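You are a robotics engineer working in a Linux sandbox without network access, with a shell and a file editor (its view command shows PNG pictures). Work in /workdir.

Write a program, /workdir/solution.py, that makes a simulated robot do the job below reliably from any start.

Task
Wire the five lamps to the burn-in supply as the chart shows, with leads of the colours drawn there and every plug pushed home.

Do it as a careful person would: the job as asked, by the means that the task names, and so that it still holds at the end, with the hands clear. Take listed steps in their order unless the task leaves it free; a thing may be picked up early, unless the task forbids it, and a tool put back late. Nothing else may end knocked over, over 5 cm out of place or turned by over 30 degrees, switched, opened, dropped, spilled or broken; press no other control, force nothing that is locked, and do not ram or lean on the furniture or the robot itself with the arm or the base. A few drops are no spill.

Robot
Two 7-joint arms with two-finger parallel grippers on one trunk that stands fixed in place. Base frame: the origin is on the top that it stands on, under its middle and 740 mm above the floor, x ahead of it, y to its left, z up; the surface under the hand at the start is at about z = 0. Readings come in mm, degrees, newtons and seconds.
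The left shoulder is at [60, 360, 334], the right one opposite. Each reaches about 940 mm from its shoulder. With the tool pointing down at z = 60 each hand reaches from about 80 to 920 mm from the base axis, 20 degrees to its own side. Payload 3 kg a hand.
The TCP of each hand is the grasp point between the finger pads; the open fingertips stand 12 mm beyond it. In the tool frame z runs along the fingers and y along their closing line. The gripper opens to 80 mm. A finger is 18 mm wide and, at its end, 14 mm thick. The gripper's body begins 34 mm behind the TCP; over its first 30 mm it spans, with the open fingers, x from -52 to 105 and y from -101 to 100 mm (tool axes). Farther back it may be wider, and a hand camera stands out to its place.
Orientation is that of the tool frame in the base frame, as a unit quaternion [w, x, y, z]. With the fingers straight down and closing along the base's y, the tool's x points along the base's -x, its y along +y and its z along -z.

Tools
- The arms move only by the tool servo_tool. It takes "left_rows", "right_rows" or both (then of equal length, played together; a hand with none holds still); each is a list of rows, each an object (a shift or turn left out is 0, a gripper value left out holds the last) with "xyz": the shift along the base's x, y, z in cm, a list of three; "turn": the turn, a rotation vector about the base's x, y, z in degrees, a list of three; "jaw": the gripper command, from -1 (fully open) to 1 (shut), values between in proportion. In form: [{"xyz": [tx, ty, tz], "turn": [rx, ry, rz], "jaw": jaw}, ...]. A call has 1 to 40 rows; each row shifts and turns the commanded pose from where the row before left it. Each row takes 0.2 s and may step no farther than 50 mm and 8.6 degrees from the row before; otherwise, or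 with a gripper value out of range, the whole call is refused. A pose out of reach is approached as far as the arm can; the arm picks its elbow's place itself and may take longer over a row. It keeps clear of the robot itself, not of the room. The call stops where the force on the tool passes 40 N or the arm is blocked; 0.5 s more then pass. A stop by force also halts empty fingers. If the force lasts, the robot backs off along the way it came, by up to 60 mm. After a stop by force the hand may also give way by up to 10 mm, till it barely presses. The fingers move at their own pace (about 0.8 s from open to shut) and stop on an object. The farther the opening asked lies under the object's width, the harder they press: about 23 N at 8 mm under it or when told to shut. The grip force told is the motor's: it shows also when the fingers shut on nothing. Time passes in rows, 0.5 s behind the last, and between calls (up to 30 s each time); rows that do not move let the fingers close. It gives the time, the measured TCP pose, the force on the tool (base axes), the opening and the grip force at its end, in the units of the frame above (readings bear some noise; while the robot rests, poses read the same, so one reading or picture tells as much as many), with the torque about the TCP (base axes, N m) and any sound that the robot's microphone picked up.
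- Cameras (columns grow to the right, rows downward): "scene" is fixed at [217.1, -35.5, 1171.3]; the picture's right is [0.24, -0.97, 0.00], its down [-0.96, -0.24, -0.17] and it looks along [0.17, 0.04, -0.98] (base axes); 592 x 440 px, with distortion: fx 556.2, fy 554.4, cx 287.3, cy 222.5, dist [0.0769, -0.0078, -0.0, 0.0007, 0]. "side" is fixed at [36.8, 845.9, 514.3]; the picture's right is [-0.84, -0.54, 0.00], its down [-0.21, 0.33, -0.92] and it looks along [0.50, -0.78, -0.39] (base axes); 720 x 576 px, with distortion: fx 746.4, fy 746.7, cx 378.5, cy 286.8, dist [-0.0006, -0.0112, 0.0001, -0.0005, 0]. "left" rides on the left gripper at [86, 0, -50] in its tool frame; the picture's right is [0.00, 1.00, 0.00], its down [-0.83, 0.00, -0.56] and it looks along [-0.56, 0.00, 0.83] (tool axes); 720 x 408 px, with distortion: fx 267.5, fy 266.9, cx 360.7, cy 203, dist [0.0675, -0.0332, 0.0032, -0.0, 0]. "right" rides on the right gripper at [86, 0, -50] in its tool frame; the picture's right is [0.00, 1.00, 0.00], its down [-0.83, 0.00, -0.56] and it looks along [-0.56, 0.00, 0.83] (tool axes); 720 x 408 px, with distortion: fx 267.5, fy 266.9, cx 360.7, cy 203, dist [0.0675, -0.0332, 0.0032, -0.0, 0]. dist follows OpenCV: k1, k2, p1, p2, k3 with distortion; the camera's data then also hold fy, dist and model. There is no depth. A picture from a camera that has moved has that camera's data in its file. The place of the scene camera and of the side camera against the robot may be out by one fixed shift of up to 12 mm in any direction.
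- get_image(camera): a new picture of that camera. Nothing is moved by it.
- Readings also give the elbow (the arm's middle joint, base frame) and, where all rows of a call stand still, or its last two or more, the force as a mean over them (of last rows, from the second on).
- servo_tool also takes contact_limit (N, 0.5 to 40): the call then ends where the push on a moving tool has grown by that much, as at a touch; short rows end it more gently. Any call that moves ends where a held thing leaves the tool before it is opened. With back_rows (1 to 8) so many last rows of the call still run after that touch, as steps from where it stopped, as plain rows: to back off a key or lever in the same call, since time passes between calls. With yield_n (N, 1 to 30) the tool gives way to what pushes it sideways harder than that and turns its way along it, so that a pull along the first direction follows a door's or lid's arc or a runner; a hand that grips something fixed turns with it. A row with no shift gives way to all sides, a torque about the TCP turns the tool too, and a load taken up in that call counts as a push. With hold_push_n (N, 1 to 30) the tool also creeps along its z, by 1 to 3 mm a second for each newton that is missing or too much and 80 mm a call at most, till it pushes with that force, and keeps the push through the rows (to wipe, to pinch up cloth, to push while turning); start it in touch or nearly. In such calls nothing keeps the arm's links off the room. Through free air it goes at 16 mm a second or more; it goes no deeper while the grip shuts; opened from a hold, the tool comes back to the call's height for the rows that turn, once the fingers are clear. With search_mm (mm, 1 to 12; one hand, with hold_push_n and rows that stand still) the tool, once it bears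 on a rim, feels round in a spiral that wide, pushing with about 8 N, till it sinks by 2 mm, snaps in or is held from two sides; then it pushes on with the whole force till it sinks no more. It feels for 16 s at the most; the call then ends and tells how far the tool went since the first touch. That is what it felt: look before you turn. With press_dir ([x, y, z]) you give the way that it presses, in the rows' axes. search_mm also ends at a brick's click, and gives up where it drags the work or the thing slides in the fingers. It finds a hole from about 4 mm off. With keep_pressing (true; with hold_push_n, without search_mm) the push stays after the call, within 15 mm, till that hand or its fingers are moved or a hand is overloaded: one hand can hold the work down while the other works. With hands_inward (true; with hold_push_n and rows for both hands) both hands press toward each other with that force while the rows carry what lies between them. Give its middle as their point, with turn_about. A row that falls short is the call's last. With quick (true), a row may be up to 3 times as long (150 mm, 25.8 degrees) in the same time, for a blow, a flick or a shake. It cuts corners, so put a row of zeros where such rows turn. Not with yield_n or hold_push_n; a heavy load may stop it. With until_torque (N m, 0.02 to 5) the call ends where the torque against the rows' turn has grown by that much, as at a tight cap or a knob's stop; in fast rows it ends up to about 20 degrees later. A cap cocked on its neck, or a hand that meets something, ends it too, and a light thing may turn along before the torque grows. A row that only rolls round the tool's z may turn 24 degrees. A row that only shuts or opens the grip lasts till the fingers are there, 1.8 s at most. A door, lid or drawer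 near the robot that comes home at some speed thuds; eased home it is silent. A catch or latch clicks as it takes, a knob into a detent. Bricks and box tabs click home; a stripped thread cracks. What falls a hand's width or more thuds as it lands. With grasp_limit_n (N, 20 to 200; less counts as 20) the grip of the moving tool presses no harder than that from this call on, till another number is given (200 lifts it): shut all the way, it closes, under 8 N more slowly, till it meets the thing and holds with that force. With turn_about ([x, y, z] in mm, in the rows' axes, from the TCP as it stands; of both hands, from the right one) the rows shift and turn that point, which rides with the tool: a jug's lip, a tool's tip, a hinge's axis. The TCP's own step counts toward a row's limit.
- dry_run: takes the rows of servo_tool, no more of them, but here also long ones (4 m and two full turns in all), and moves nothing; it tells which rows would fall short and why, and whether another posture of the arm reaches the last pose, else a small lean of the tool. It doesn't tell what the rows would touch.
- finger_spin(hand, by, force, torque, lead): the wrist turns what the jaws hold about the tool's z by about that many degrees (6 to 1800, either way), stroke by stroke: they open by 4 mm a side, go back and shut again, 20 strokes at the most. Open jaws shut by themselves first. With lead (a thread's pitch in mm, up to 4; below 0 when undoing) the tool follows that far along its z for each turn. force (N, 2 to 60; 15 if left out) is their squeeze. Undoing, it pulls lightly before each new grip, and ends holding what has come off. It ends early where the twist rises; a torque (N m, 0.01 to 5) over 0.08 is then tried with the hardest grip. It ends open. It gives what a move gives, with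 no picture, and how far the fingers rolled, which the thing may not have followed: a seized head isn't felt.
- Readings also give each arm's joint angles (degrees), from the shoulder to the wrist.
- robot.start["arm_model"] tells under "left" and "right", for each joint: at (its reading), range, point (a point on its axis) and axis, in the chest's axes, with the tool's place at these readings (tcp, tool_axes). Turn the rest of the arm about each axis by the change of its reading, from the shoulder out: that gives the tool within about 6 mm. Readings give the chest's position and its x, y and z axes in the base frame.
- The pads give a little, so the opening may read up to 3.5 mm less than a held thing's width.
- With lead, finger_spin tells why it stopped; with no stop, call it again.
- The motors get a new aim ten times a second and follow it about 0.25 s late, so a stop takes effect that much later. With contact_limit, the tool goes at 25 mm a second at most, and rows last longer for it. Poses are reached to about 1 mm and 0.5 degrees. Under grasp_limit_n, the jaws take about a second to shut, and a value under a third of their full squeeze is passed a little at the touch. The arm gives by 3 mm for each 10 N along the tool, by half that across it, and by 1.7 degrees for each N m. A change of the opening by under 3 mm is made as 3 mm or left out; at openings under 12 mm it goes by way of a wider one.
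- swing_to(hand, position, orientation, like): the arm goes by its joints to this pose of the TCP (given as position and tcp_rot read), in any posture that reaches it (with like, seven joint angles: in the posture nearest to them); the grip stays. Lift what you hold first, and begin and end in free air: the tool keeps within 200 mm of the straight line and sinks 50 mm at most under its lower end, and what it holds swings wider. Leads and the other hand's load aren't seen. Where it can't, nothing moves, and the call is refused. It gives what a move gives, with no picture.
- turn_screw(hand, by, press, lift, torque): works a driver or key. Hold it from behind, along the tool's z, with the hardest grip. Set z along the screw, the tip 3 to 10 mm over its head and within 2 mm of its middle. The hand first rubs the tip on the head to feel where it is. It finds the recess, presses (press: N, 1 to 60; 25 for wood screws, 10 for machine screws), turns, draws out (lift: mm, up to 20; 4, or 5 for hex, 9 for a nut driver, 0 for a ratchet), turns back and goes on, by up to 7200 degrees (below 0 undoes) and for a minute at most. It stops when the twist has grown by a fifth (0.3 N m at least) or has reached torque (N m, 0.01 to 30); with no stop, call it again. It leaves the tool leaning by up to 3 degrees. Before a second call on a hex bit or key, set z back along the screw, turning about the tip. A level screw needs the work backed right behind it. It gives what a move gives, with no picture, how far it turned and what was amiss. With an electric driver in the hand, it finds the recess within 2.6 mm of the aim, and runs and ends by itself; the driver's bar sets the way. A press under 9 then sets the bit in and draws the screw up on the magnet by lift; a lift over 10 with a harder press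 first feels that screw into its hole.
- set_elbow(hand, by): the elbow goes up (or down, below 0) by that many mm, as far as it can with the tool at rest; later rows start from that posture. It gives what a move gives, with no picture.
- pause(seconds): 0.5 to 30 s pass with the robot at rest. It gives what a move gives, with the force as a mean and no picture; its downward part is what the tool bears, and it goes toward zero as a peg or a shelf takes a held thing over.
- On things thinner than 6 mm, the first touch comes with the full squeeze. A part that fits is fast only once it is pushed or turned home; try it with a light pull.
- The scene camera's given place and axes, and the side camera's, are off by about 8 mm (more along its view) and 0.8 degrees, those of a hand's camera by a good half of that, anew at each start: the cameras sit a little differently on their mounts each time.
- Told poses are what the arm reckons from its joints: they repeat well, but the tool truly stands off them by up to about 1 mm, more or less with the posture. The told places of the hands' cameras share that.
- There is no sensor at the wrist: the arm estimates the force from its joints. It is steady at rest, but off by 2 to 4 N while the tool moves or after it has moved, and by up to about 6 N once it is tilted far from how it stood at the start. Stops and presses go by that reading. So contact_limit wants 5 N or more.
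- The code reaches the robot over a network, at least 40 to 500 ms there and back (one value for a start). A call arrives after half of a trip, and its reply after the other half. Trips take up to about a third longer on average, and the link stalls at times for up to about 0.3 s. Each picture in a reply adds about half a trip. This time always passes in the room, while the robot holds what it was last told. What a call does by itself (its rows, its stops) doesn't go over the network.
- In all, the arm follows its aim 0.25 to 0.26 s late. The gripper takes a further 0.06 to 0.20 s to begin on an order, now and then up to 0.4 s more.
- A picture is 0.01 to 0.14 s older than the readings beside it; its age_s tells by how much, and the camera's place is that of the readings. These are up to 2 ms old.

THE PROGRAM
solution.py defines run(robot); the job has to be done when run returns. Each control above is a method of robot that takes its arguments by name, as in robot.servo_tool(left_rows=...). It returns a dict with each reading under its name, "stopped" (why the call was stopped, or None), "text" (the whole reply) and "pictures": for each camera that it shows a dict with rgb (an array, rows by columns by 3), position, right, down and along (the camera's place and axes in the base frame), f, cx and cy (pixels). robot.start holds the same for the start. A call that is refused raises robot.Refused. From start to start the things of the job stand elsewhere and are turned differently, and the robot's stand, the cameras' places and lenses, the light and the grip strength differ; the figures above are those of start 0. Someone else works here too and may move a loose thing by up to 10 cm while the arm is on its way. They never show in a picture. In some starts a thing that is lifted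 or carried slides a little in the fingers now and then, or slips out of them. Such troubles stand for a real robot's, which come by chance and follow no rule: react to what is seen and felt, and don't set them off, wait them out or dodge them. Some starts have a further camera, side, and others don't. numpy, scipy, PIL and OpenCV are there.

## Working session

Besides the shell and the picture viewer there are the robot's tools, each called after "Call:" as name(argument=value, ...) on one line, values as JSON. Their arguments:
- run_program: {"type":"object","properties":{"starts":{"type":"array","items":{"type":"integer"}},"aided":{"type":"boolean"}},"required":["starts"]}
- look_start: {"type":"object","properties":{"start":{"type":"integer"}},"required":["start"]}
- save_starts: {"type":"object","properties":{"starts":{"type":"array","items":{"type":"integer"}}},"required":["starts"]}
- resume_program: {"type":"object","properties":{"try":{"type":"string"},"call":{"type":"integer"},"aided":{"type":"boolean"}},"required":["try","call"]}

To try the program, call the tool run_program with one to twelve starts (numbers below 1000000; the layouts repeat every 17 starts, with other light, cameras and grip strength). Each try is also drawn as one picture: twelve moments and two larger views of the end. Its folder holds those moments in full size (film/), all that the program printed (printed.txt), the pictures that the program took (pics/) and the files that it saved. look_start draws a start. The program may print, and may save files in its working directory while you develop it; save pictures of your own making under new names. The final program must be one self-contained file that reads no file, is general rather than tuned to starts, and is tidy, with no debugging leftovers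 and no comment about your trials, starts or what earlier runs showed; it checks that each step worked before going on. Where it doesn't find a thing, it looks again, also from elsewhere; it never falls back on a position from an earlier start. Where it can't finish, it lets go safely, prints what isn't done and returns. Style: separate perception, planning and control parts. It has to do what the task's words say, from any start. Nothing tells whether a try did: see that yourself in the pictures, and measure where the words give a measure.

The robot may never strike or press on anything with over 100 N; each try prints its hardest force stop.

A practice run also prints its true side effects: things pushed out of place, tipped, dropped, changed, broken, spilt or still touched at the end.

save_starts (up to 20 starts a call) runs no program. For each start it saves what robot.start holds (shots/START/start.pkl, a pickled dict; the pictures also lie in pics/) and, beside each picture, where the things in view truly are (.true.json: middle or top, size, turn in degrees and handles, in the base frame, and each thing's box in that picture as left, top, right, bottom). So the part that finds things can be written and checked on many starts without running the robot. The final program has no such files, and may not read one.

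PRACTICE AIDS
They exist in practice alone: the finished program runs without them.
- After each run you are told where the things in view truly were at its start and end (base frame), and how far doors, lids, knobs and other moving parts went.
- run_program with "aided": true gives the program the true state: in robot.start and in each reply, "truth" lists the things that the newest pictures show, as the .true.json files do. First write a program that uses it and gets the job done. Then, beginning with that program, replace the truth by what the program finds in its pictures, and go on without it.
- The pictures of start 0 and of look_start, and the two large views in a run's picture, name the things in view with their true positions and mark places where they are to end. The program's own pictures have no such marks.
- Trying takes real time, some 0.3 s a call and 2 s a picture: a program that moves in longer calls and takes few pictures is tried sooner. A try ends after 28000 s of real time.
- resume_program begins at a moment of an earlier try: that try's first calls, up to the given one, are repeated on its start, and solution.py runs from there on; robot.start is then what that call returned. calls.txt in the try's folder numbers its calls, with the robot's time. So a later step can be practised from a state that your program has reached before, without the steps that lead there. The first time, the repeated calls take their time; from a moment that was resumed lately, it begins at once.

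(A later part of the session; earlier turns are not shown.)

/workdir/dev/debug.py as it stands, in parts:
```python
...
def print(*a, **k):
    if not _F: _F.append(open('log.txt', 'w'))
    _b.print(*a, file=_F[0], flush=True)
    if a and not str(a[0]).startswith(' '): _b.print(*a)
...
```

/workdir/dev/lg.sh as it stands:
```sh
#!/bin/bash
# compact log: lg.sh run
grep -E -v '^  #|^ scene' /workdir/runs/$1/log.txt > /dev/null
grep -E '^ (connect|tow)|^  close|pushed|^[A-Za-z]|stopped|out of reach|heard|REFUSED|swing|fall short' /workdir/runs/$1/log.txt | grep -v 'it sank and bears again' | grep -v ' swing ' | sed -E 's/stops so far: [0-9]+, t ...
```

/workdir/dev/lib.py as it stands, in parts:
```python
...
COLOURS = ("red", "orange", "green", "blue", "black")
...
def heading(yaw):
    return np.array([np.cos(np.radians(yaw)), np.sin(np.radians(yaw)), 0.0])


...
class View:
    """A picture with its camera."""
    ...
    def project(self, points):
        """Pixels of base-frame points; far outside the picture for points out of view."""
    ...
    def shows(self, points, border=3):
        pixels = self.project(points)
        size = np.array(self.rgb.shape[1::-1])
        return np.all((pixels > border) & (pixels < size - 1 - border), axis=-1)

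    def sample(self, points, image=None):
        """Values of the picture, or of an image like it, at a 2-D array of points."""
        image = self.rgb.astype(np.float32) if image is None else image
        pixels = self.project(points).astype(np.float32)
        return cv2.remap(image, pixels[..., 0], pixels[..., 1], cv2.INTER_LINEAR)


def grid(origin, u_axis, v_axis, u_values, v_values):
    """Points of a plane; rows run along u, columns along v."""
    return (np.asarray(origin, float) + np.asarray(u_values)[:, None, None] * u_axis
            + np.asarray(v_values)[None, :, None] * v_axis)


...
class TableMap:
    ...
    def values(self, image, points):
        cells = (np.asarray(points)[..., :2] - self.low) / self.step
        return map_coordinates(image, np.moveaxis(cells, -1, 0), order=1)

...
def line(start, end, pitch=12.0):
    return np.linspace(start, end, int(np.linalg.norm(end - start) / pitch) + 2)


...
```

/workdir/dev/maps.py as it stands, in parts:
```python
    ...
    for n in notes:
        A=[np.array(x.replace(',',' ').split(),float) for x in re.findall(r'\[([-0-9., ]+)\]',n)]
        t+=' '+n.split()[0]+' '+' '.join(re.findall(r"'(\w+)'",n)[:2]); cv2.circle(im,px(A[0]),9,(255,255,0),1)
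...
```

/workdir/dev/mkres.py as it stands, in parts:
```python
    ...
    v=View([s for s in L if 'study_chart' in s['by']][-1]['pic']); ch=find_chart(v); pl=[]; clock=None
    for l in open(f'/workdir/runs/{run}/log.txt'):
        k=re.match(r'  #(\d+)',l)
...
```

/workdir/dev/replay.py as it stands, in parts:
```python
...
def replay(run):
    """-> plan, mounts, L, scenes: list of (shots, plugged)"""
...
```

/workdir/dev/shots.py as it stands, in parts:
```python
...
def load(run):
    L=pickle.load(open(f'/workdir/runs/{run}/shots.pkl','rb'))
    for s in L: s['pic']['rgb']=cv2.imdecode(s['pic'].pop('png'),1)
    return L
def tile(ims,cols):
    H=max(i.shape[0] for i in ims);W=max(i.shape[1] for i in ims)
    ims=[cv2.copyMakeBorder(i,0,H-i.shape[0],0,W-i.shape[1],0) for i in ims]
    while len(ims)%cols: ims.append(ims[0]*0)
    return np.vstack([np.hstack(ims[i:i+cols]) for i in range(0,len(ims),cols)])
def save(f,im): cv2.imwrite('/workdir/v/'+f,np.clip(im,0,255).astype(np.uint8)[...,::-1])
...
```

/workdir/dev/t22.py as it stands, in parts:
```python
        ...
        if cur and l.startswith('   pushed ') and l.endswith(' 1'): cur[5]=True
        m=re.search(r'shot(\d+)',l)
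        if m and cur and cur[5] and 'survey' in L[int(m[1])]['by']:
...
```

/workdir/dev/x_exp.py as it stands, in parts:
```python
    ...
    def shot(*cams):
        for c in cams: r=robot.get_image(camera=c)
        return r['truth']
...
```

View /workdir/v/a.png

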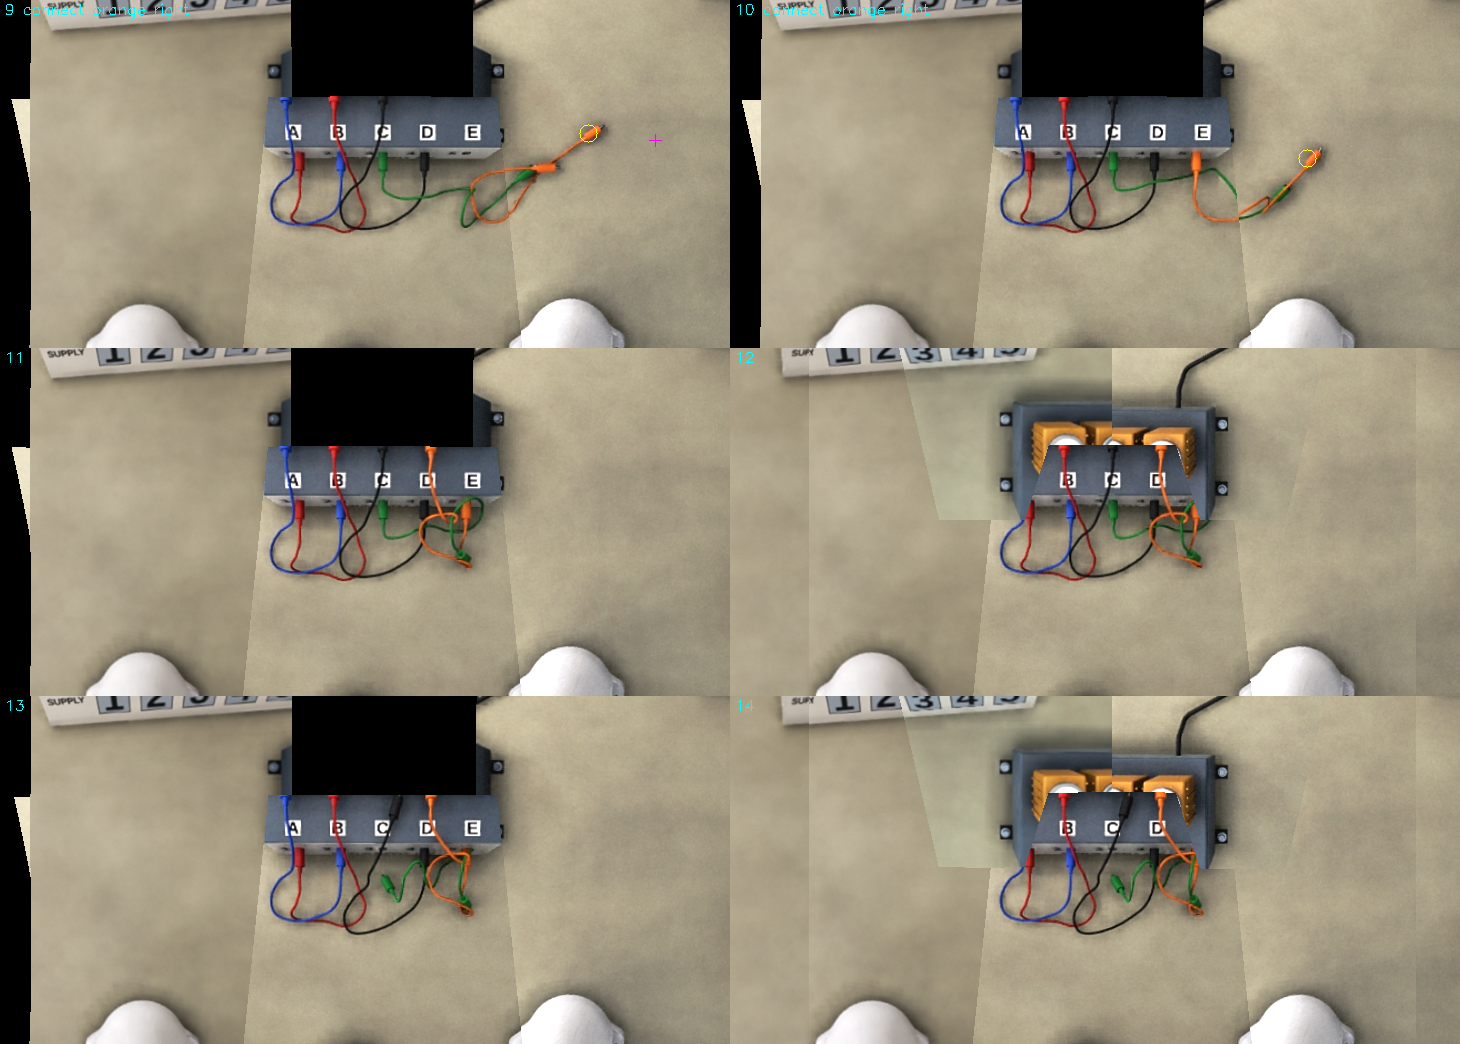

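```bash
cd /workdir; for s in 43 48 54; do echo == $s; dev/lg.sh 027_start$s 130 | grep -v "^ close '" | grep -v 'set_e\|heard: snap\|pushed again\|p=\[[^]]*, 1[0-9]\.[0-9]\] ' ; done
```

```text
== 43
 connect 'blue', 'left', ([369.2, 187.9, 14.5]), yaw=1.7), cost=0.3, yaw=1.7) supply [190.5 187.2 7. ]
 pushed blue left [ 2. -0.4 1. ] 1
 tow 'red', 'left', ([346.9, 140.2, 13. ]), yaw=-26.9), cost=1.8, yaw=333.0, ahead=79.0) ([450., 200., 7.]), yaw=30)
 connect 'red', 'left', ([248.2, 37. , 14.5]), yaw=-150.9), cost=0.7, yaw=-150.9) supply [331.3 216.7 7. ]
 pushed red left [ 2.9 -0.4 0.8] 1
 connect 'red', 'right', ([290.8, 202.2, 14.5]), yaw=63.2), cost=0.3, yaw=63.2) lamp None
 pushed red right [ 0.7 1.7 -1.5] 1
 connect 'blue', 'right', ([177.2, 166.8, 14.5]), yaw=90.7), cost=1.1, yaw=90.7) lamp None
 pushed blue right [0.1 1.1 0.1] 1
 connect 'black', 'left', ([361.8, 312.9, 14.5]), yaw=8.1), cost=0.8, yaw=8.1) supply [121. -45.9 7. ]
 pushed black left [ 0.1 -0.3 0.6] 1
 connect 'green', 'right', ([ 521.8, -466. , 14.5]), yaw=22.9), cost=0.3, yaw=22.9) supply [230.7 184.7 7. ]
 pushed green right [0.7 2.1 1.1] 1
 tow 'black', 'left', ([ 145.6, -131.5, 13. ]), yaw=-61.1), opening=78.0, cost=3.8, yaw=298.8, ahead=-61.0) ([234.5, 100. , 7. ]),
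 connect 'black', 'right', ([220.9, 112.6, 14.5]), yaw=106.5), cost=0.3, yaw=106.5) lamp None
 pushed black right [-0.8 1.1 -0.4] 1
 tow 'orange', 'right', ([ 440.3, -489.9, 14.5]), yaw=8.5), cost=0.5, yaw=8.5) ([450., 200., 7.]), yaw=30)
 connect 'orange', 'left', ([451.2, 197.9, 14.5]), yaw=29.8), cost=0.6, yaw=29.8) supply [136.7 -96.7 7. ]
 pushed orange left [ 1.2 -0.4 0. ] 1
 connect 'orange', 'left', ([ 131.7, -125.3, 14.5]), yaw=-272.7), opening=44.0, cost=1.8, yaw=87.2) lamp None
REGRIP
 pushed orange left [ 4.5 -0.9 1.2] 1
UNPLUG green supply
 #350 servo l t=1312 p=[284.1, -150.6, 46.4] w=12.9 j=[22, 41, 42, 121, -49, 36, 99] heard: pop
 connect 'green', 'left', ([452.6, 194.7, 14.5]), yaw=47.5), cost=0.6, yaw=47.5) supply [119.9 143.8 7. ]
 pushed green left [ 3.7 -0.3 -1.1] 1
 tow 'green', 'right', ([143.9, 119.7, 13. ]), yaw=87.2), cost=2.2, yaw=87.2, ahead=61.0) ([345.4, 165.5, 7. ]), yaw=66.6)
 connect 'green', 'right', ([339.3, 180.7, 14.5]), yaw=71.6), cost=0.4, yaw=71.6) lamp None
 pushed green right [ 3.2 2. -3.9] 1
inspect 0 [0.7, 1.0, 1.0, 1.0, 1.0, 0.7, 0.6, 1.0, 1.0, 1.0]
done in 16
real time 982 cpu 54
== 48
 connect 'black', 'left', ([367.9, 465.8, 14.5]), yaw=31.9), cost=0.5, yaw=31.9) supply [197.3 188. 7. ]
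 pushed black left [ 0.5 -0.6 0.3] 1
 connect 'green', 'right', ([ 593.5, -307.2, 14.5]), yaw=-1.2), cost=0.3, yaw=-1.2) supply [222.4 209.6 7. ]
 pushed green right [ 1.2 -0.2 1.2] 1
 tow 'black', 'right', ([180. , 157.1, 14.5]), yaw=80.2), opening=36.0, cost=6.4, yaw=104.2) ([287. , 251.6, 7. ]), yaw=84.9)
 #108 servo r t=342 p=[180.2, 158.3, 23.1] w=31.7 j=[-59, -41, 141, 125, 52, 32, -49] stopped in row 2 (right hand): the force on 
 #109 servo r t=343 p=[179.9, 158.2, 23.1] w=31.7 j=[-59, -41, 141, 125, 51, 32, -49] stopped in row 5 (right hand): the force on 
MISSED black True
UNPLUG black supply
 #143 servo r t=431 p=[334.8, -64.7, 46.8] w=13.0 j=[-62, -35, 122, 148, 69, 31, -1] heard: pop
 connect 'black', 'right', ([ 504.9, -351.3, 14.5]), yaw=-35.0), cost=0.4, yaw=-35.0) supply [ 483.3 -372.6 7. ]
 pushed black right [ 0.5 -0.4 0. ] 1
 tow 'black', 'right', ([ 431.5, -307.1, 14.7]), yaw=114.8, pitch=-15.0), cost=2.0, yaw=474.8, ahead=-49.0) ([ 339.9, -303.8, 7. ]
 tow 'black', 'right', ([ 423.9, -314. , 14.7]), yaw=67.5, pitch=-15.0), cost=2.0, yaw=427.5, ahead=-49.0) ([ 339.9, -303.8, 7. ])
 #225 dry left hand would fall short: row 16, 17 (row 16: the arm is stretched; short by 44.0 mm and 2.0 degrees; another posture 
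 tow 'black', 'left', ([ 287.5, -328.4, 13. ]), yaw=-244.6), opening=44.0, cost=2.8, yaw=475.3, ahead=-49.0) ([ 339.9, -303.8, 7. 
 connect 'black', 'left', ([ 369.5, -345.3, 14.5]), yaw=-111.2), opening=44.0, cost=2.1, yaw=-111.2) lamp None
 pushed black left [ 0.3 -0.4 -0.5] 1
 connect 'orange', 'right', ([ 425.1, -361.8, 14.5]), yaw=22.4), cost=0.7, yaw=22.4) supply [ 427.2 -457.6 7. ]
 pushed orange right [0.7 0.2 1.1] 1
 connect 'orange', 'right', ([ 394.6, -439. , 14.5]), yaw=-64.5), cost=0.6, yaw=-64.5) lamp None
 pushed orange right [ 0.8 -0.2 -0.1] 1
 connect 'green', 'right', ([218.7, 177.1, 14.5]), yaw=78.2), cost=0.6, yaw=78.2) lamp None
 pushed green right [ 1.5 0. -0.8] 1
 connect 'blue', 'left', ([516. , 283.7, 14.5]), yaw=10.8), cost=1.4, yaw=10.8) supply [ 174.2 -170.6 7. ]
 pushed blue left [ 0. -0.2 -0.1] 1
 connect 'red', 'left', ([457.2, 285.5, 14.5]), yaw=-34.3), opening=78.0, cost=2.4, yaw=-34.3) supply [459.8 450.1 7. ]
 pushed red left [ 1.3 -0.5 1.6] 1
 connect 'red', 'left', ([436.1, 417.2, 14.5]), yaw=62.2), cost=0.5, yaw=62.2) lamp None
 pushed red left [ 0.1 -0.2 0.2] 1
 connect 'blue', 'left', ([ 178.5, -143.2, 14.5]), yaw=-113.6), cost=0.9, yaw=-113.6) lamp None
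 pushed blue left [ 0.6 -0.6 -0.1] 1
inspect 0 [1.0, 1.0, 0.4, 0.9, 1.0, 1.0, 0.7, 0.4, 1.0, 1.0]
 #443 swing_to REFUSED it found no way there; nothing moved
done in 16
real time 806 cpu 54
== 54
 tow 'green', 'left', ([ 298.9, -239.6, 13. ]), yaw=-26.5), cost=2.7, yaw=333.4, ahead=115.0) ([ 200., -150., 7.]), yaw=-90)
 connect 'green', 'left', ([ 197.2, -144. , 14.5]), yaw=-58.0), cost=0.5, yaw=-58.0) supply [197.5 202.6 7. ]
 pushed green left [-0.5 -0.8 -3. ] 1
 connect 'black', 'left', ([371.2, 430.1, 14.5]), yaw=14.8), cost=0.6, yaw=14.8) supply [226.2 205.9 7. ]
 pushed black left [ 0.7 -0.9 0.5] 1
UNPLUG black supply
 #130 servo l t=416 p=[335.4, -114.3, 46.6] w=12.9 j=[15, 40, 42, 123, -48, 35, 92] heard: pop
 connect 'black', 'left', ([ 196.2, -150.6, 14.5]), yaw=-115.9), cost=0.6, yaw=-115.9) supply [ 101.8 -113.3 7. ]
 pushed black left [ 0.1 -1.3 -3.8] 1
 tow 'black', 'right', ([178.7, -45.1, 13. ]), yaw=232.9), opening=44.0, cost=2.6, yaw=232.9, ahead=103.0) ([222.3, 94.3, 7. ]), y
 connect 'black', 'right', ([178.3, 86.8, 14.5]), yaw=74.9), cost=3.3, yaw=74.9) lamp None
 pushed black right [1.5 0.2 2.5] 1
 connect 'orange', 'right', ([ 518.1, -364.4, 14.5]), yaw=-4.1), cost=0.5, yaw=-4.1) supply [ 429. -507.4 7. ]
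 pushed orange right [0.3 0.4 0.6] 1
 connect 'orange', 'right', ([ 398.9, -487.3, 14.5]), yaw=-62.8), cost=0.6, yaw=-62.8) lamp None
 pushed orange right [ 1.3 0.3 -1.2] 1
 connect 'green', 'right', ([176.9, 164.7, 14.5]), yaw=109.1), cost=1.0, yaw=109.1) lamp None
 pushed green right [0.7 0.3 0.1] 1
 connect 'blue', 'right', ([331.8, 237. , 14.5]), yaw=79.1), cost=2.6, yaw=79.1) supply [188.3 200.4 7. ]
 pushed blue right [ 1.3 0.5 -0.1] 1
 connect 'red', 'left', ([461. , 231.6, 14.5]), yaw=-0.0), opening=60.0, cost=2.2, yaw=-0.0) supply [431. 409.4 7. ]
 pushed red left [-0.1 -0.9 0.5] 1
 connect 'red', 'left', ([407.4, 370.9, 14.5]), yaw=70.1), cost=0.4, yaw=70.1) lamp None
 pushed red left [ 1.3 -0.8 1.4] 1
 connect 'blue', 'right', ([171.5, 169.7, 14.5]), yaw=108.5), cost=1.3, yaw=108.5) lamp None
 pushed blue right [ 1.5 0.4 -2.3] 1
inspect 0 [1.0, 1.0, 0.6, 0.9, 1.0, 1.0, 0.9, 1.0, 1.0, 1.0]
 #393 swing_to REFUSED it found no way there; nothing moved
done in 14
real time 756 cpu 40
```

```bash
cd /workdir/dev; cat > mm.py <<'EOF'
# mm.py RUN:k,k,k ... : mosaics of chosen surveys of several runs (cropped)
from lib import *; from shots import *; import sys,re
st=2.0; ims=[]
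for arg in sys.argv[1:]:
    run,ks=arg.split(':'); L=load(run); log=open(f'/workdir/runs/{run}/log.txt').read().split('\n'); sv=[];cur=[]
    for l in log:
        m=re.search(r'shot(\d+)',l)
        if m and 'survey' in L[int(m[1])]['by']: cur.append(L[int(m[1])])
        if l.startswith(' scene'): sv.append([cur,[]]); cur=[]
        if sv and l.startswith((' connect',' tow')): sv[-1][1].append(l)
    xs=np.arange(600,70,-st); ys=np.arange(460,-540,-st); G=grid([0,0,5],heading(0),heading(90),xs,ys)
    px=lambda p:(int((460-p[1])/st),int((600-p[0])/st))
    for k in map(int,ks.split(',')):
        shots,notes=sv[k]; im=np.zeros(G.shape,np.float32); best=np.full(G.shape[:2],1e9)
        for s in shots[:3] if len(shots)<4 else [shots[0],shots[1],shots[4]]:
            v=View(s['pic']); d=np.linalg.norm((G-v.position)[...,:2]*[.5,1],axis=-1); d[~(v.shows(G)&(v.project(G)[...,1]<v.finger_row))]=1e9
            c=v.sample(G); c*=np.array([170,160,135])/np.median(c[d<1e8],axis=0)
            im[d<best]=c[d<best]; best=np.minimum(best,d)
        im=np.clip(im,0,255).astype(np.uint8); t=run[-2:]+':'+str(k)
        for n in notes:
            A=[np.array(x.replace(',',' ').split(),float) for x in re.findall(r'\[([-0-9., ]+)\]',n)]
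            t+=' '+n.split()[0]+' '+' '.join(re.findall(r"'(\w+)'",n)[:2]); cv2.circle(im,px(A[0]),9,(255,255,0),1)
            if 'None' not in n[-6:]: cv2.drawMarker(im,px(A[-1]),(255,0,255),0,12,1)
        cv2.putText(im,t,(4,14),0,.5,(0,255,255),1); ims.append(im)
save('a.png',tile(ims,3))
EOF
python3 mm.py 027_start43:10,11,12,13 027_start48:1,2,3 027_start54:2,3 027_start55:6,7,8
```

```text
(no output)
```

View /workdir/v/a.png

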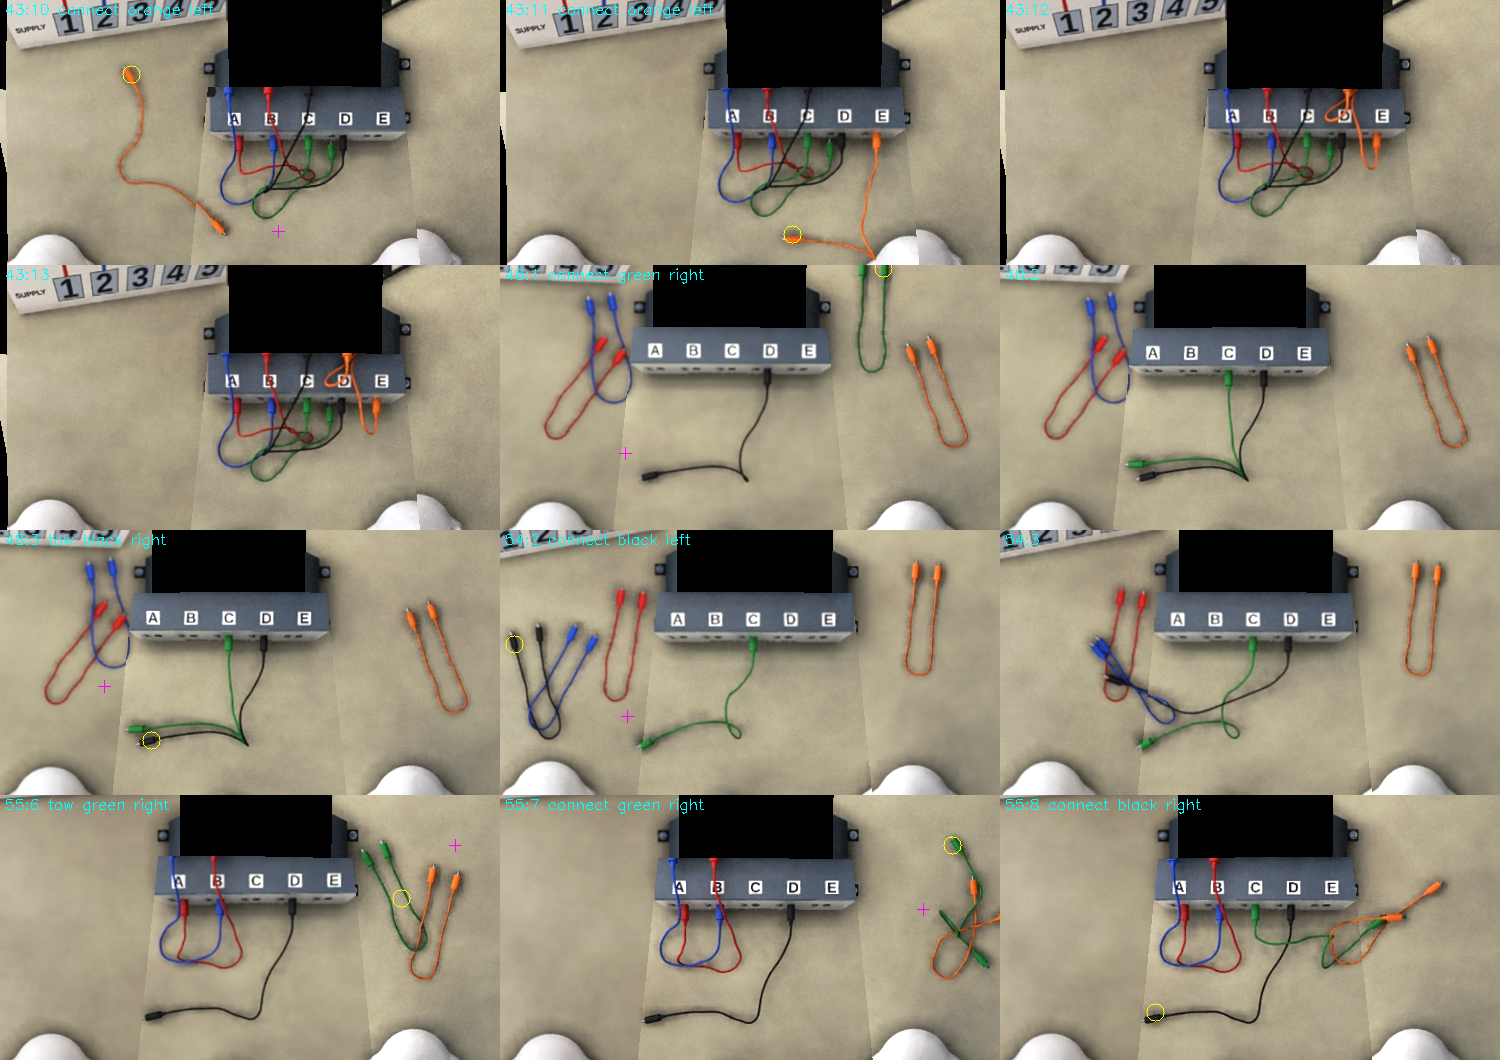

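```bash
cd /workdir/dev; ls ../runs | tr '\n' ' '; cat > t30.py <<'EOF'
from replay import *; import sys,pickle,os
out={}
for run in sys.argv[1:]:
    try:
        plan,m,L,scene,n=replay(run); sc=scene(0)
    except Exception as e: print(run,e); continue
    out[run]=(plan,sc)
pickle.dump(out,open('/tmp/first.pkl','wb'))
EOF
python3 t30.py $(ls ../runs | grep -E '^(027|018|017)_'); ls -la /tmp/first.pkl
```

```text
002_start0 003_start0 004_start0 005_start0 006_start1 006_start10 006_start11 006_start14 006_start15 006_start16 006_start2 006_start3 006_start4 006_start5 006_start8 006_start9 007_start0 008_start15 009_start0 009_start1 010_start0 010_start2 010_start4 011_start1 011_start2 011_start4 011_start9 012_start9 013_start1 013_start15 013_start4 013_start9 014_start1 014_start10 014_start3 014_start5 014_start8 014_start9 015_start17 015_start19 015_start23 015_start24 015_start28 015_start29 015_start30 015_start31 015_start33 016_start29 017_start29 018_start18 018_start20 018_start21 018_start22 018_start23 018_start24 018_start25 018_start26 018_start27 018_start28 019_start18 020_start21 021_start27 022_start26 023_start26 024_start26 025_start26 026_start11 026_start12 026_start7 026_start9 027_start43 027_start45 027_start48 027_start49 027_start50 027_start51 027_start52 027_start53 027_start54 027_start55 027_start56 027_start57 017_start29 [Errno 2] No such file or directory: '/workdir/runs/017_start29/shots.pkl'
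-rw-r--r-- 1 agent agent 795771049 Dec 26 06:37 /tmp/first.pkl
```

```bash
cd /workdir/dev; cat > t31.py <<'EOF'
from lib import *; import pickle; from shots import tile,save
from itertools import combinations
D=pickle.load(open('/tmp/first.pkl','rb'))
def covers(table,colour):
    count,labels=cv2.connectedComponents((table.layers[colour]>(0.65 if colour=='black' else 0.3)).astype(np.uint8))
    parts=[table.points[labels==k] for k in range(1,count)]
    parts=[p for p in parts if len(p)*table.step**2>30]
    out=[]
    for a,b in combinations(parts,2):
        gaps,idx=cKDTree(b).query(a); k=gaps.argmin()
        if gaps[k]<25:
            link=line(a[k],b[idx[k]],1.0)[1:-1]
            v={c:table.values(table.layers[c],link).mean() for c in COLOURS if c!=colour}
            c=max(v,key=v.get)
            if v[c]>0.2: out.append((c,colour,link.mean(0)[:2].round().tolist(),round(gaps[k]),round(float(v[c]),2)))
    return out
ims=[]
for run,(plan,sc) in D.items():
    print(run)
    for i,t in enumerate(sc.maps):
        r=[x for c in COLOURS for x in covers(t,c)]
        print('   ',i,[f'{a}>{b} {p} {g} {v}' for a,b,p,g,v in r])
EOF
python3 t31.py | grep -v '\[\]$' | cut -c1-330 | head -70
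```

```text
018_start18
    1 ['black>orange [716.0, -613.0] 18 0.24', 'black>green [473.0, -293.0] 5 0.21']
018_start20
    0 ['black>blue [225.0, 347.0] 6 0.83']
    1 ['black>green [258.0, -228.0] 3 0.21', 'black>green [264.0, -282.0] 3 0.23']
    2 ['black>blue [237.0, 345.0] 8 0.77', 'black>blue [293.0, 365.0] 6 0.61', 'blue>black [201.0, 382.0] 4 0.24', 'blue>black [241.0, 399.0] 13 0.81']
018_start21
    0 ['green>orange [291.0, -362.0] 3 0.67', 'orange>green [338.0, -374.0] 14 0.88']
    1 ['green>orange [289.0, -362.0] 6 0.84', 'orange>green [342.0, -376.0] 13 0.7']
018_start22
018_start23
    0 ['red>blue [255.0, 225.0] 9 0.77']
    2 ['red>blue [254.0, 231.0] 8 0.77']
018_start24
    1 ['black>orange [716.0, -624.0] 3 0.22']
018_start25
    1 ['black>orange [716.0, -621.0] 3 0.27', 'black>green [410.0, -299.0] 6 0.23']
018_start26
    1 ['black>orange [667.0, -703.0] 4 0.2', 'black>orange [666.0, -721.0] 15 0.25', 'black>green [469.0, -484.0] 8 0.65']
018_start27
    0 ['orange>green [412.0, -264.0] 20 0.8', 'blue>black [275.0, 294.0] 11 0.78', 'blue>black [322.0, 309.0] 15 0.78']
    1 ['orange>green [389.0, -306.0] 20 0.63', 'orange>green [422.0, -271.0] 24 0.68', 'orange>green [434.0, -325.0] 20 0.69']
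018_start28
    0 ['green>orange [296.0, -279.0] 10 0.41', 'red>blue [183.0, 133.0] 9 0.69', 'red>blue [195.0, 180.0] 21 0.71']
    1 ['green>orange [297.0, -280.0] 8 0.46', 'black>green [423.0, -313.0] 24 0.29']
    2 ['red>blue [178.0, 137.0] 12 0.48', 'red>blue [201.0, 186.0] 20 0.44']
027_start43
    1 ['black>green [467.0, -485.0] 8 0.71']
027_start45
    0 ['green>orange [295.0, -279.0] 9 0.63', 'red>blue [183.0, 134.0] 9 0.64', 'red>blue [197.0, 182.0] 17 0.71']
    1 ['green>orange [296.0, -280.0] 8 0.77', 'black>green [253.0, -227.0] 3 0.23', 'black>green [276.0, -225.0] 14 0.45', 'orange>black [423.0, -313.0] 24 0.28']
    2 ['black>red [255.0, 206.0] 14 0.31']
027_start48
    0 ['black>red [294.0, 365.0] 3 0.52', 'blue>red [350.0, 270.0] 10 0.51', 'blue>red [414.0, 284.0] 14 0.45', 'red>black [261.0, 335.0] 3 0.37']
    1 ['black>green [522.0, -306.0] 3 0.24']
    2 ['blue>red [354.0, 272.0] 17 0.22', 'blue>red [417.0, 282.0] 16 0.51', 'red>black [262.0, 339.0] 7 0.4', 'red>black [297.0, 368.0] 5 0.29']
027_start49
    0 ['blue>red [311.0, 138.0] 12 0.63', 'green>orange [312.0, -453.0] 6 0.57', 'green>orange [372.0, -422.0] 13 0.67', 'red>blue [225.0, 125.0] 12 0.72']
    1 ['green>orange [310.0, -456.0] 9 0.41', 'green>orange [363.0, -421.0] 17 0.52', 'black>orange [668.0, -695.0] 4 0.23', 'black>orange [667.0, -713.0] 10 0.27', 'black>green [317.0, -445.0] 12 0.33', 'black>green [329.0, -501.0] 3 0.26', 'black>green [441.0, -484.0] 18 0.29']
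    2 ['blue>red [320.0, 141.0] 14 0.42', 'red>blue [221.0, 130.0] 11 0.73']
027_start50
    0 ['blue>red [190.0, 340.0] 9 0.66', 'green>orange [373.0, -153.0] 8 0.63', 'red>blue [272.0, 336.0] 11 0.8']
    1 ['green>orange [374.0, -156.0] 8 0.64', 'green>orange [439.0, -162.0] 12 0.81']
    2 ['blue>red [190.0, 343.0] 9 0.41', 'red>blue [267.0, 338.0] 15 0.51']
027_start51
    0 ['black>green [320.0, -338.0] 8 0.22', 'blue>black [364.0, 323.0] 24 0.89']
    1 ['black>orange [718.0, -614.0] 16 0.2']
027_start52
    0 ['black>green [413.0, -296.0] 20 0.36', 'black>blue [392.0, 291.0] 25 0.23']
    1 ['black>orange [714.0, -625.0] 6 0.22']
027_start53
    0 ['blue>red [394.0, 213.0] 19 0.33', 'orange>green [384.0, -385.0] 9 0.61']
    1 ['black>orange [704.0, -638.0] 6 0.21', 'orange>green [384.0, -382.0] 9 0.78']
027_start54
    0 ['black>blue [229.0, 342.0] 11 0.84']
    1 ['black>green [245.0, -281.0] 3 0.25', 'black>green [327.0, -301.0] 11 0.2', 'black>green [320.0, -252.0] 9 0.25']
    2 ['black>blue [236.0, 345.0] 8 0.73', 'black>blue [293.0, 364.0] 8 0.8', 'blue>black [199.0, 382.0] 3 0.35', 'blue>black [240.0, 398.0] 15 0.67']
027_start55
    0 ['green>orange [291.0, -360.0] 3 0.75', 'orange>green [338.0, -374.0] 14 0.8']
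    1 ['green>orange [292.0, -361.0] 6 0.8', 'black>orange [716.0, -606.0] 3 0.25', 'orange>green [346.0, -374.0] 12 0.7']
027_start56
    1 ['black>orange [662.0, -586.0] 3 0.23', 'black>green [248.0, -271.0] 4 0.23', 'black>green [286.0, -313.0] 3 0.29', 'black>green [342.0, -258.0] 9 0.23']
027_start57
    0 ['red>blue [254.0, 225.0] 12 0.55']
    1 ['black>orange [716.0, -630.0] 3 0.21', 'black>green [323.0, -306.0] 8 0.2', 'black>green [354.0, -299.0] 5 0.34']
    2 ['red>blue [251.0, 230.0] 14 0.35']
```

```bash
cd /workdir/dev; rm /tmp/first.pkl; cat t22.py; cat t16.py
```

```text
# where the free plug lands against its spot
from replay import *; import sys,re
for run in sys.argv[1:]:
    plan,mounts,L,scene,n=replay(run); log=open(f'/workdir/runs/{run}/log.txt').read().split('\n'); k=-1; cur=None
    for l in log:
        if l.startswith(' scene'): k+=1
        m=re.search(r"^ connect Hold\(colour='(\w+)', hand='(\w+)'.*place=array\(\[([^]]*)\]\).* supply \[(.*)\]",l)
        if m: cur=[k,m[1],m[2],np.array(eval('['+m[3]+']')),np.array(m[4].split(),float),False]
        if cur and l.startswith('   pushed ') and l.endswith(' 1'): cur[5]=True
        m=re.search(r'shot(\d+)',l)
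        if m and cur and cur[5] and 'survey' in L[int(m[1])]['by']:
            kk,c,h,place,spot,_=cur; T=[t for t in L[int(m[1])]['truth'] if t['name']==c+' plug' and not abs(t['centre'][2]-40)<2]
            if not T: continue
            cur=None; sc=scene(kk); plug=min(sc.plugs_of(c),key=lambda p:np.linalg.norm(p.xyz-place)); side=bend_side(sc,plug)
            tail=plan.supply.world(plan.socket(c,'supply')*[0,1,0]+[-38,0,7]); ang=bearing(spot-tail)%360; e=np.array(T[0]['centre'])-spot
            print(run[-7:],c[:3],h[0],'bend',int(side),'ang',round(ang),'len',round(np.linalg.norm(spot-tail)),'nat' if side*np.sin(np.radians(ang))>0 else '---','spot',spot[:2].round(),'err',e.round(),'tilt',T[0]['tilt'])
        elif l.startswith(('FAILED','MISSED')): cur=None
from replay import *; import sys
L=load(sys.argv[1]); name=sys.argv[2]; near=np.array(eval(sys.argv[3])); last=None
for s in L:
    for t in s['truth'] or []:
        if t['name']==name and np.linalg.norm(np.array(t['centre'])-near)<8:
            k=(tuple(np.round(t['centre'],1)),round(t['yaw']))
            if k!=last: print(s['n'],k, {a:b for a,b in t.items() if a not in('centre','yaw','name','size','box')} if last is None else '')
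            last=k
```

```bash
cd /workdir/dev; cat > t32.py <<'EOF'
# per step: landing error in (radial, toward-the-robot) terms, and other leads' plugs that moved
import pickle,re,sys,numpy as np
np.set_printoptions(precision=0,suppress=True,legacy='1.25')
for run in sys.argv[1:]:
    L=pickle.load(open(f'/workdir/runs/{run}/shots.pkl','rb')); log=open(f'/workdir/runs/{run}/log.txt').read().split('\n')
    S=[];cur={}
    for l in log:
        m=re.search(r'shot(\d+)',l)
        if m and 'survey' in L[int(m[1])]['by']:
            for t in L[int(m[1])]['truth']:
                if t['name'].endswith('plug'): cur[(t['name'].split()[0],*np.round(np.array(t['centre'])/4))]=np.array(t['centre'])
        if l.startswith(' scene'): S.append([cur,None]); cur={}
        if l.startswith((' connect',' tow','UNPLUG')): S[-1][1]=l
    for k,((A,l),(B,_)) in enumerate(zip(S,S[1:])):
        if not l: continue
        c=re.search(r'red|blue|green|black|orange',l)[0]; kind=l.split()[0]+(' lamp' if ' lamp ' in l else ' supply' if ' supply ' in l else '')
        moved={}
        for key,p in B.items():
            if key[0]!=c:
                d=min([np.linalg.norm(p-q) for kk,q in A.items() if kk[0]==key[0]] or [0])
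                if d>45 and p[2]<30: moved[key[0]]=max(round(d),moved.get(key[0],0))
        s=''
        m=re.search(r' supply \[(.*)\]',l)
        if m:
            spot=np.array(m[1].split(),float); P=[p for key,p in B.items() if key[0]==c and p[2]<30]
            if P: s=f'spot {spot[:2]} err {(P[0]-spot)[:2]*[1,np.sign(spot[1])]}'
        if moved or s: print(run[-2:],k,kind,c,s,moved or '')
EOF
python3 t32.py $(ls ../runs | grep -E '^(027|018)_') > /tmp/o.txt; grep '{' /tmp/o.txt | sed -E 's/spot.*\] //' | paste - - - | column -t -s $'\t'; python3 - <<'EOF'
import re,numpy as np
R=[[float(x) for x in (m[1]+' '+m[2]).split()] for l in open('/tmp/o.txt') for m in [re.search(r'spot \[(.*?)\] err \[(.*?)\]',l)] if m]
R=np.array(R); np.set_printoptions(precision=0,suppress=True)
for lo,hi in ((0,150),(150,210),(210,280),(280,380),(380,600)):
    r=R[(R[:,0]>=lo)&(R[:,0]<hi)]; print(lo,hi,len(r),'dx',np.percentile(r[:,2],[10,50,90]),'dy(out)',np.percentile(r[:,3],[10,50,90]))
EOF
```

```text
0 150 19 dx [-13.  10. 287.] dy(out) [-326.  -28.   41.]
150 210 34 dx [-25. -12.   5.] dy(out) [-34. -26.   8.]
210 280 21 dx [-20.  -9.  72.] dy(out) [-49. -24.  10.]
280 380 15 dx [-49. -25.  -2.] dy(out) [-72. -31. -12.]
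380 600 39 dx [-34. -24. -16.] dy(out) [-46. -19. -10.]bash: column: command not found
```

```bash
cd /workdir/dev; grep '{' /tmp/o.txt | sed -E 's/spot.*\] //; s/  +/ /g' | paste -d'|' - - - ; grep -c . /tmp/o.txt
```

```text
20 3 connect supply black {'blue': 67}|21 6 tow green {'orange': 50}|26 10 connect supply orange {'green': 59}
26 24 tow orange {'green': 47}|54 4 UNPLUG black {'blue': 76}|55 6 tow green {'orange': 120}
55 7 connect supply green {'orange': 167}|55 9 connect supply orange {'green': 55}|55 10 connect lamp orange {'green': 149}
133
```

```bash
cd /workdir/runs; cat */log.txt | grep -E '^  #' | sed -E 's/^.*j=\[[^]]*\]//; s/-?[0-9]+(\.[0-9]+)?/N/g; s/left|right/H/g' | grep -v '^  #' | cut -c1-150 | sort | uniq -c | sort -rn | head -40; grep -h "FAILED" */log.txt | sort | uniq -c; grep -B6 -A4 "FAILED lay" 027_start52/log.txt | cut -c1-300
```

```text
  14298 
   1813  stops so far: N, the hardest at N N
    420  the H tool went since the first touch: [N, N, N] heard: snap stopped in row N (H hand): it sank and bears again, or is held from two sides; the comma
    162  stopped in row N (H hand): the force on the tool changed by as much as was asked; the commanded pose now lies on the row's line, as far along as the 
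    159  stops so far: N
    104  H hand out of reach, approached as far as the arm can: row N
     48  the H tool went since the first touch: [N, N, N] stopped in row N (H hand): it sank and bears again, or is held from two sides; the commanded pose is
     32  heard: snap
     30  H hand out of reach, approached as far as the arm can: row N (row N: the arm would meet the other arm; short by N mm and N degrees)
     24  the H tool went since the first touch: [N, N, N] heard: snap stops so far: N, the hardest at N N stopped in row N (H hand): it sank and bears again, 
     16  heard: pop
     15  stops so far: N, the hardest at N N stopped in row N (H hand): the force on the tool passed its limit at N N (the readings are from after the stop); 
     15  stops so far: N, the hardest at N N stopped in row N (H hand): the force on the tool changed by as much as was asked; the commanded pose now lies on 
     15  H hand out of reach, approached as far as the arm can: row N (row N: the arm would meet the robot's body; short by N mm and N degrees)
      9  stops so far: N stopped in row N (H hand): the force on the tool changed by as much as was asked; the commanded pose now lies on the row's line, as f
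      8  heard: thud
      8  H hand out of reach, approached as far as the arm can: row N (row N: joint N at its end (N is at the shoulder); short by N mm and N degrees)
      7  heard: snap stops so far: N, the hardest at N N
      6  hardest press of base, trunk or arm so far: N N stops so far: N
      6  H hand out of reach, approached as far as the arm can: row N (row N: joint N, N at its end (N is at the shoulder); short by N mm and N degrees)
      5  the H tool went since the first touch: [N, N, N] stops so far: N, the hardest at N N stopped in row N (H hand): it sank and bears again, or is held f
      5  heard: pop stops so far: N, the hardest at N N
      3  H hand out of reach, approached as far as the arm can: row N stops so far: N, the hardest at N N
      2  the H wrist leant on something, up to N N hardest press of base, trunk or arm so far: N N stops so far: N stopped in row N (H hand): the arm was bloc
      2  stops so far: N, the hardest at N N stopped in row N (H hand): the held thing H the tool; the commanded pose is now the measured one
      2  heard: pop stops so far: N, the hardest at N N stopped in row N (H hand): the force on the tool passed its limit at N N (the readings are from after 
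      2  heard: pop stopped in row N (H hand): the force on the tool changed by as much as was asked; the commanded pose now lies on the row's line, as far al
      2  H hand out of reach, approached as far as the arm can: row N (row N: the arm would meet the other arm; short by N mm and N degrees) stops so far: N
      2  H hand out of reach, approached as far as the arm can: row N (row N: the arm is stretched; short by N mm and N degrees)
      1  the H tool went since the first touch: [N, N, N] heard: snap stops so far: N, the hardest at N N stopped in row N (H hand): the force on the tool pas
      1  the H tool went since the first touch: [N, N, N]
      1  the H forearm leant on something, up to N N
      1  stops so far: N stopped in row N (H hand): the arm was blocked (arm near the robot's body); the commanded pose is now the measured one
      1  heard: thud, thud stops so far: N
      1  heard: thud stops so far: N, the hardest at N N
      1  heard: thud stops so far: N
      1  heard: snap stops so far: N, the hardest at N N stopped in row N (H hand): the force on the tool passed its limit at N N (the readings are from after
      1  heard: pop, thud
      1  heard: pop, pop
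      1  heard: pop stops so far: N, the hardest at N N stopped in row N (H hand): the force on the tool changed by as much as was asked; the commanded pose n
      1 FAILED black lamp
      3 FAILED blue supply
      1 FAILED carry black supply
      8 FAILED carry orange supply
      1 FAILED green lamp
      1 FAILED lay blue
      2 FAILED lay green
      4 FAILED lay orange
      1 FAILED lay red
      2 FAILED orange supply
      1 FAILED push orange supply
      1 FAILED push red lamp
      1 FAILED red supply
  #253 servo l t=825 p=[205.4, -149.3, 29.7] F=[-1.5, 0.1, -0.4] w=27.6 j=[-62, -40, 140, 126, 50, 32, -90]
  #254 servo l t=826 p=[205.2, -149.7, 13.4] F=[-1.1, -0.1, -1.0] w=27.6 j=[-64, -42, 142, 124, 53, 31, -91]
  #255 servo l t=828 p=[205.4, -150.0, 12.2] F=[-2.3, -0.5, -0.2] w=27.6 j=[-64, -42, 143, 124, 53, 31, -92] stopped in row 5 (left hand): the force on the tool changed by as much as was asked; the commanded pose now lies on the row's line, as far along as the tool got
  #256 servo l t=829 p=[205.4, -149.9, 13.4] F=[-1.9, 1.0, -0.1] w=27.6 j=[-63, -42, 142, 125, 53, 30, -91]
  #257 servo l t=831 p=[205.5, -149.8, 13.4] F=[-1.9, 1.0, 0.0] w=2.2 j=[-63, -42, 142, 125, 53, 30, -91]
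  #258 servo l t=840 p=[266.3, -232.7, 110.0] F=[-2.5, 0.8, -0.9] w=2.2 j=[-80, -36, 149, 109, 26, 43, -47] left hand out of reach, approached as far as the arm can: row 8 (row 8: the arm would meet the other arm; short by 25.0 mm and 7.0 degrees)
FAILED lay green
  #259 servo l t=846 p=[204.6, -149.0, 101.1] F=[-1.9, 0.3, -0.9] w=2.2 j=[-66, -25, 142, 130, 29, 32, -76]
  #260 servo l t=848 p=[204.6, -149.0, 101.1] F=[-1.9, 0.2, -0.7] w=79.9 j=[-66, -25, 142, 130, 29, 32, -76]
  #261 servo l t=850 p=[204.9, -148.8, 160.8] F=[-0.5, 0.4, -1.4] w=79.9 j=[-60, -17, 134, 131, 20, 38, -70]
  #262 servo l t=856 p=[320.0, -49.5, 379.9] F=[1.5, -0.4, -1.1] w=79.9 j=[-76, 5, 128, 114, 15, 85, 49]
```

```bash
cd /workdir/runs; grep -n -B3 -A3 -E "hardest at 4[04] N" 027_start43/log.txt | head -12 | cut -c1-330; echo; grep -n -B3 -A3 -E "hardest at 4[04] N" 027_start54/log.txt | head -12 | cut -c1-330
```

```text
496-   pushed again 0
497-  #429 servo r t=1638 p=[392.5, -279.8, 104.5] F=[-22.8, -3.2, 9.7] w=13.3 j=[-30, -5, 49, 170, 12, 7, 6]
498-   pushed again -7
499:  #430 servo r t=1641 p=[397.5, -279.7, 101.6] F=[-3.8, -2.9, 2.4] w=13.3 j=[-66, -4, 82, 173, 1, -6, 16] heard: snap stops so far: 1, the hardest at 44 N stopped in row 8 (right hand): the force on the tool passed its limit at 44 N (the readings are from after the stop); the commanded pose is now the measured one
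500-   pushed again -14
501-   pushed green right [ 3.2  2.  -3.9] 1
502:  #431 servo r t=1643 p=[397.4, -279.7, 101.6] F=[0.6, -1.0, -0.6] w=28.3 j=[-66, -4, 83, 173, 1, -6, 16] stops so far: 1, the hardest at 44 N
503:  #432 servo r t=1645 p=[381.7, -279.8, 161.8] F=[-0.4, -0.6, -1.1] w=28.3 j=[-22, -27, 55, 173, 54, 18, -19] stops so far: 1, the hardest at 44 N
504:  #433 servo r t=1648 p=[394.3, -149.2, 330.4] F=[-0.8, -1.6, -1.3] w=80.0 j=[-35, -23, 56, 129, 25, 90, 9] stops so far: 1, the hardest at 44 N
505-  #434 image right shot102
506-inspect 0 [0.74, 1.0, 1.0, 1.0, 1.0, 0.72, 0.68, 1.0, 1.0, 1.0]
507- reseat ('red', 'lamp')

201-  close Hold(colour='black', hand='right', pose=Pose(xyz=array([178. , -45.8,  13. ]), yaw=232.59124953753917, pitch=0.0), opening=44.0, cost=1.6242275, place=array([171.6, -41. ,   2. ]), yaw=232.59124953753914, plug=None, ahead=0.0)
202-  #179 servo r t=613 p=[176.7, -46.0, 30.1] F=[1.5, -2.5, -1.4] w=44.0 j=[37, 17, 19, 160, -57, 6, -121]
203-  #180 servo r t=614 p=[177.0, -46.2, 13.2] F=[0.4, -1.3, -2.2] w=44.0 j=[43, 21, 12, 157, -66, 5, -113]
204:  #181 servo r t=615 p=[176.9, -46.4, 12.4] F=[0.5, -0.8, -0.6] w=44.0 j=[43, 21, 12, 157, -66, 5, -113] stops so far: 1, the hardest at 40 N stopped in row 3 (right hand): the force on the tool passed its limit at 40 N (the readings are from after the stop); the commanded pose is now the measured one
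205:  #182 servo r t=616 p=[177.0, -46.6, 13.5] F=[-0.4, -0.7, -0.1] w=44.0 j=[43, 21, 12, 157, -66, 5, -113] stops so far: 1, the hardest at 40 N
206:  #183 servo r t=618 p=[176.9, -46.6, 13.4] F=[-0.4, -0.7, -0.1] w=3.0 j=[43, 21, 12, 157, -66, 5, -113] stops so far: 1, the hardest at 40 N
207:  #184 servo r t=630 p=[233.2, 34.0, 102.0] F=[-0.4, -1.6, -0.5] w=2.6 j=[-36, -28, 111, 147, 52, 34, -70] stops so far: 1, the hardest at 40 N
208:  #185 servo r t=633 p=[233.3, 34.0, 102.0] F=[-0.3, -1.6, -0.5] w=79.9 j=[-36, -28, 111, 147, 52, 34, -70] stops so far: 1, the hardest at 40 N
209:  #186 servo r t=634 p=[232.9, 34.2, 162.2] F=[-1.5, -0.8, -1.5] w=79.9 j=[-18, -27, 89, 148, 43, 41, -64] stops so far: 1, the hardest at 40 N
210:  #187 servo r t=640 p=[319.8, -49.1, 381.3] F=[1.5, -3.0, -1.3] w=79.9 j=[-35, -40, 61, 123, 40, 105, 13] stops so far: 1, the hardest at 40 N
211-  #188 image right shot46
212:  #189 servo r t=644 p=[429.9, -399.3, 380.8] F=[-1.7, -0.7, -0.7] w=79.9 j=[-28, -38, 27, 146, -4, 67, -95] stops so far: 1, the hardest at 40 N
```

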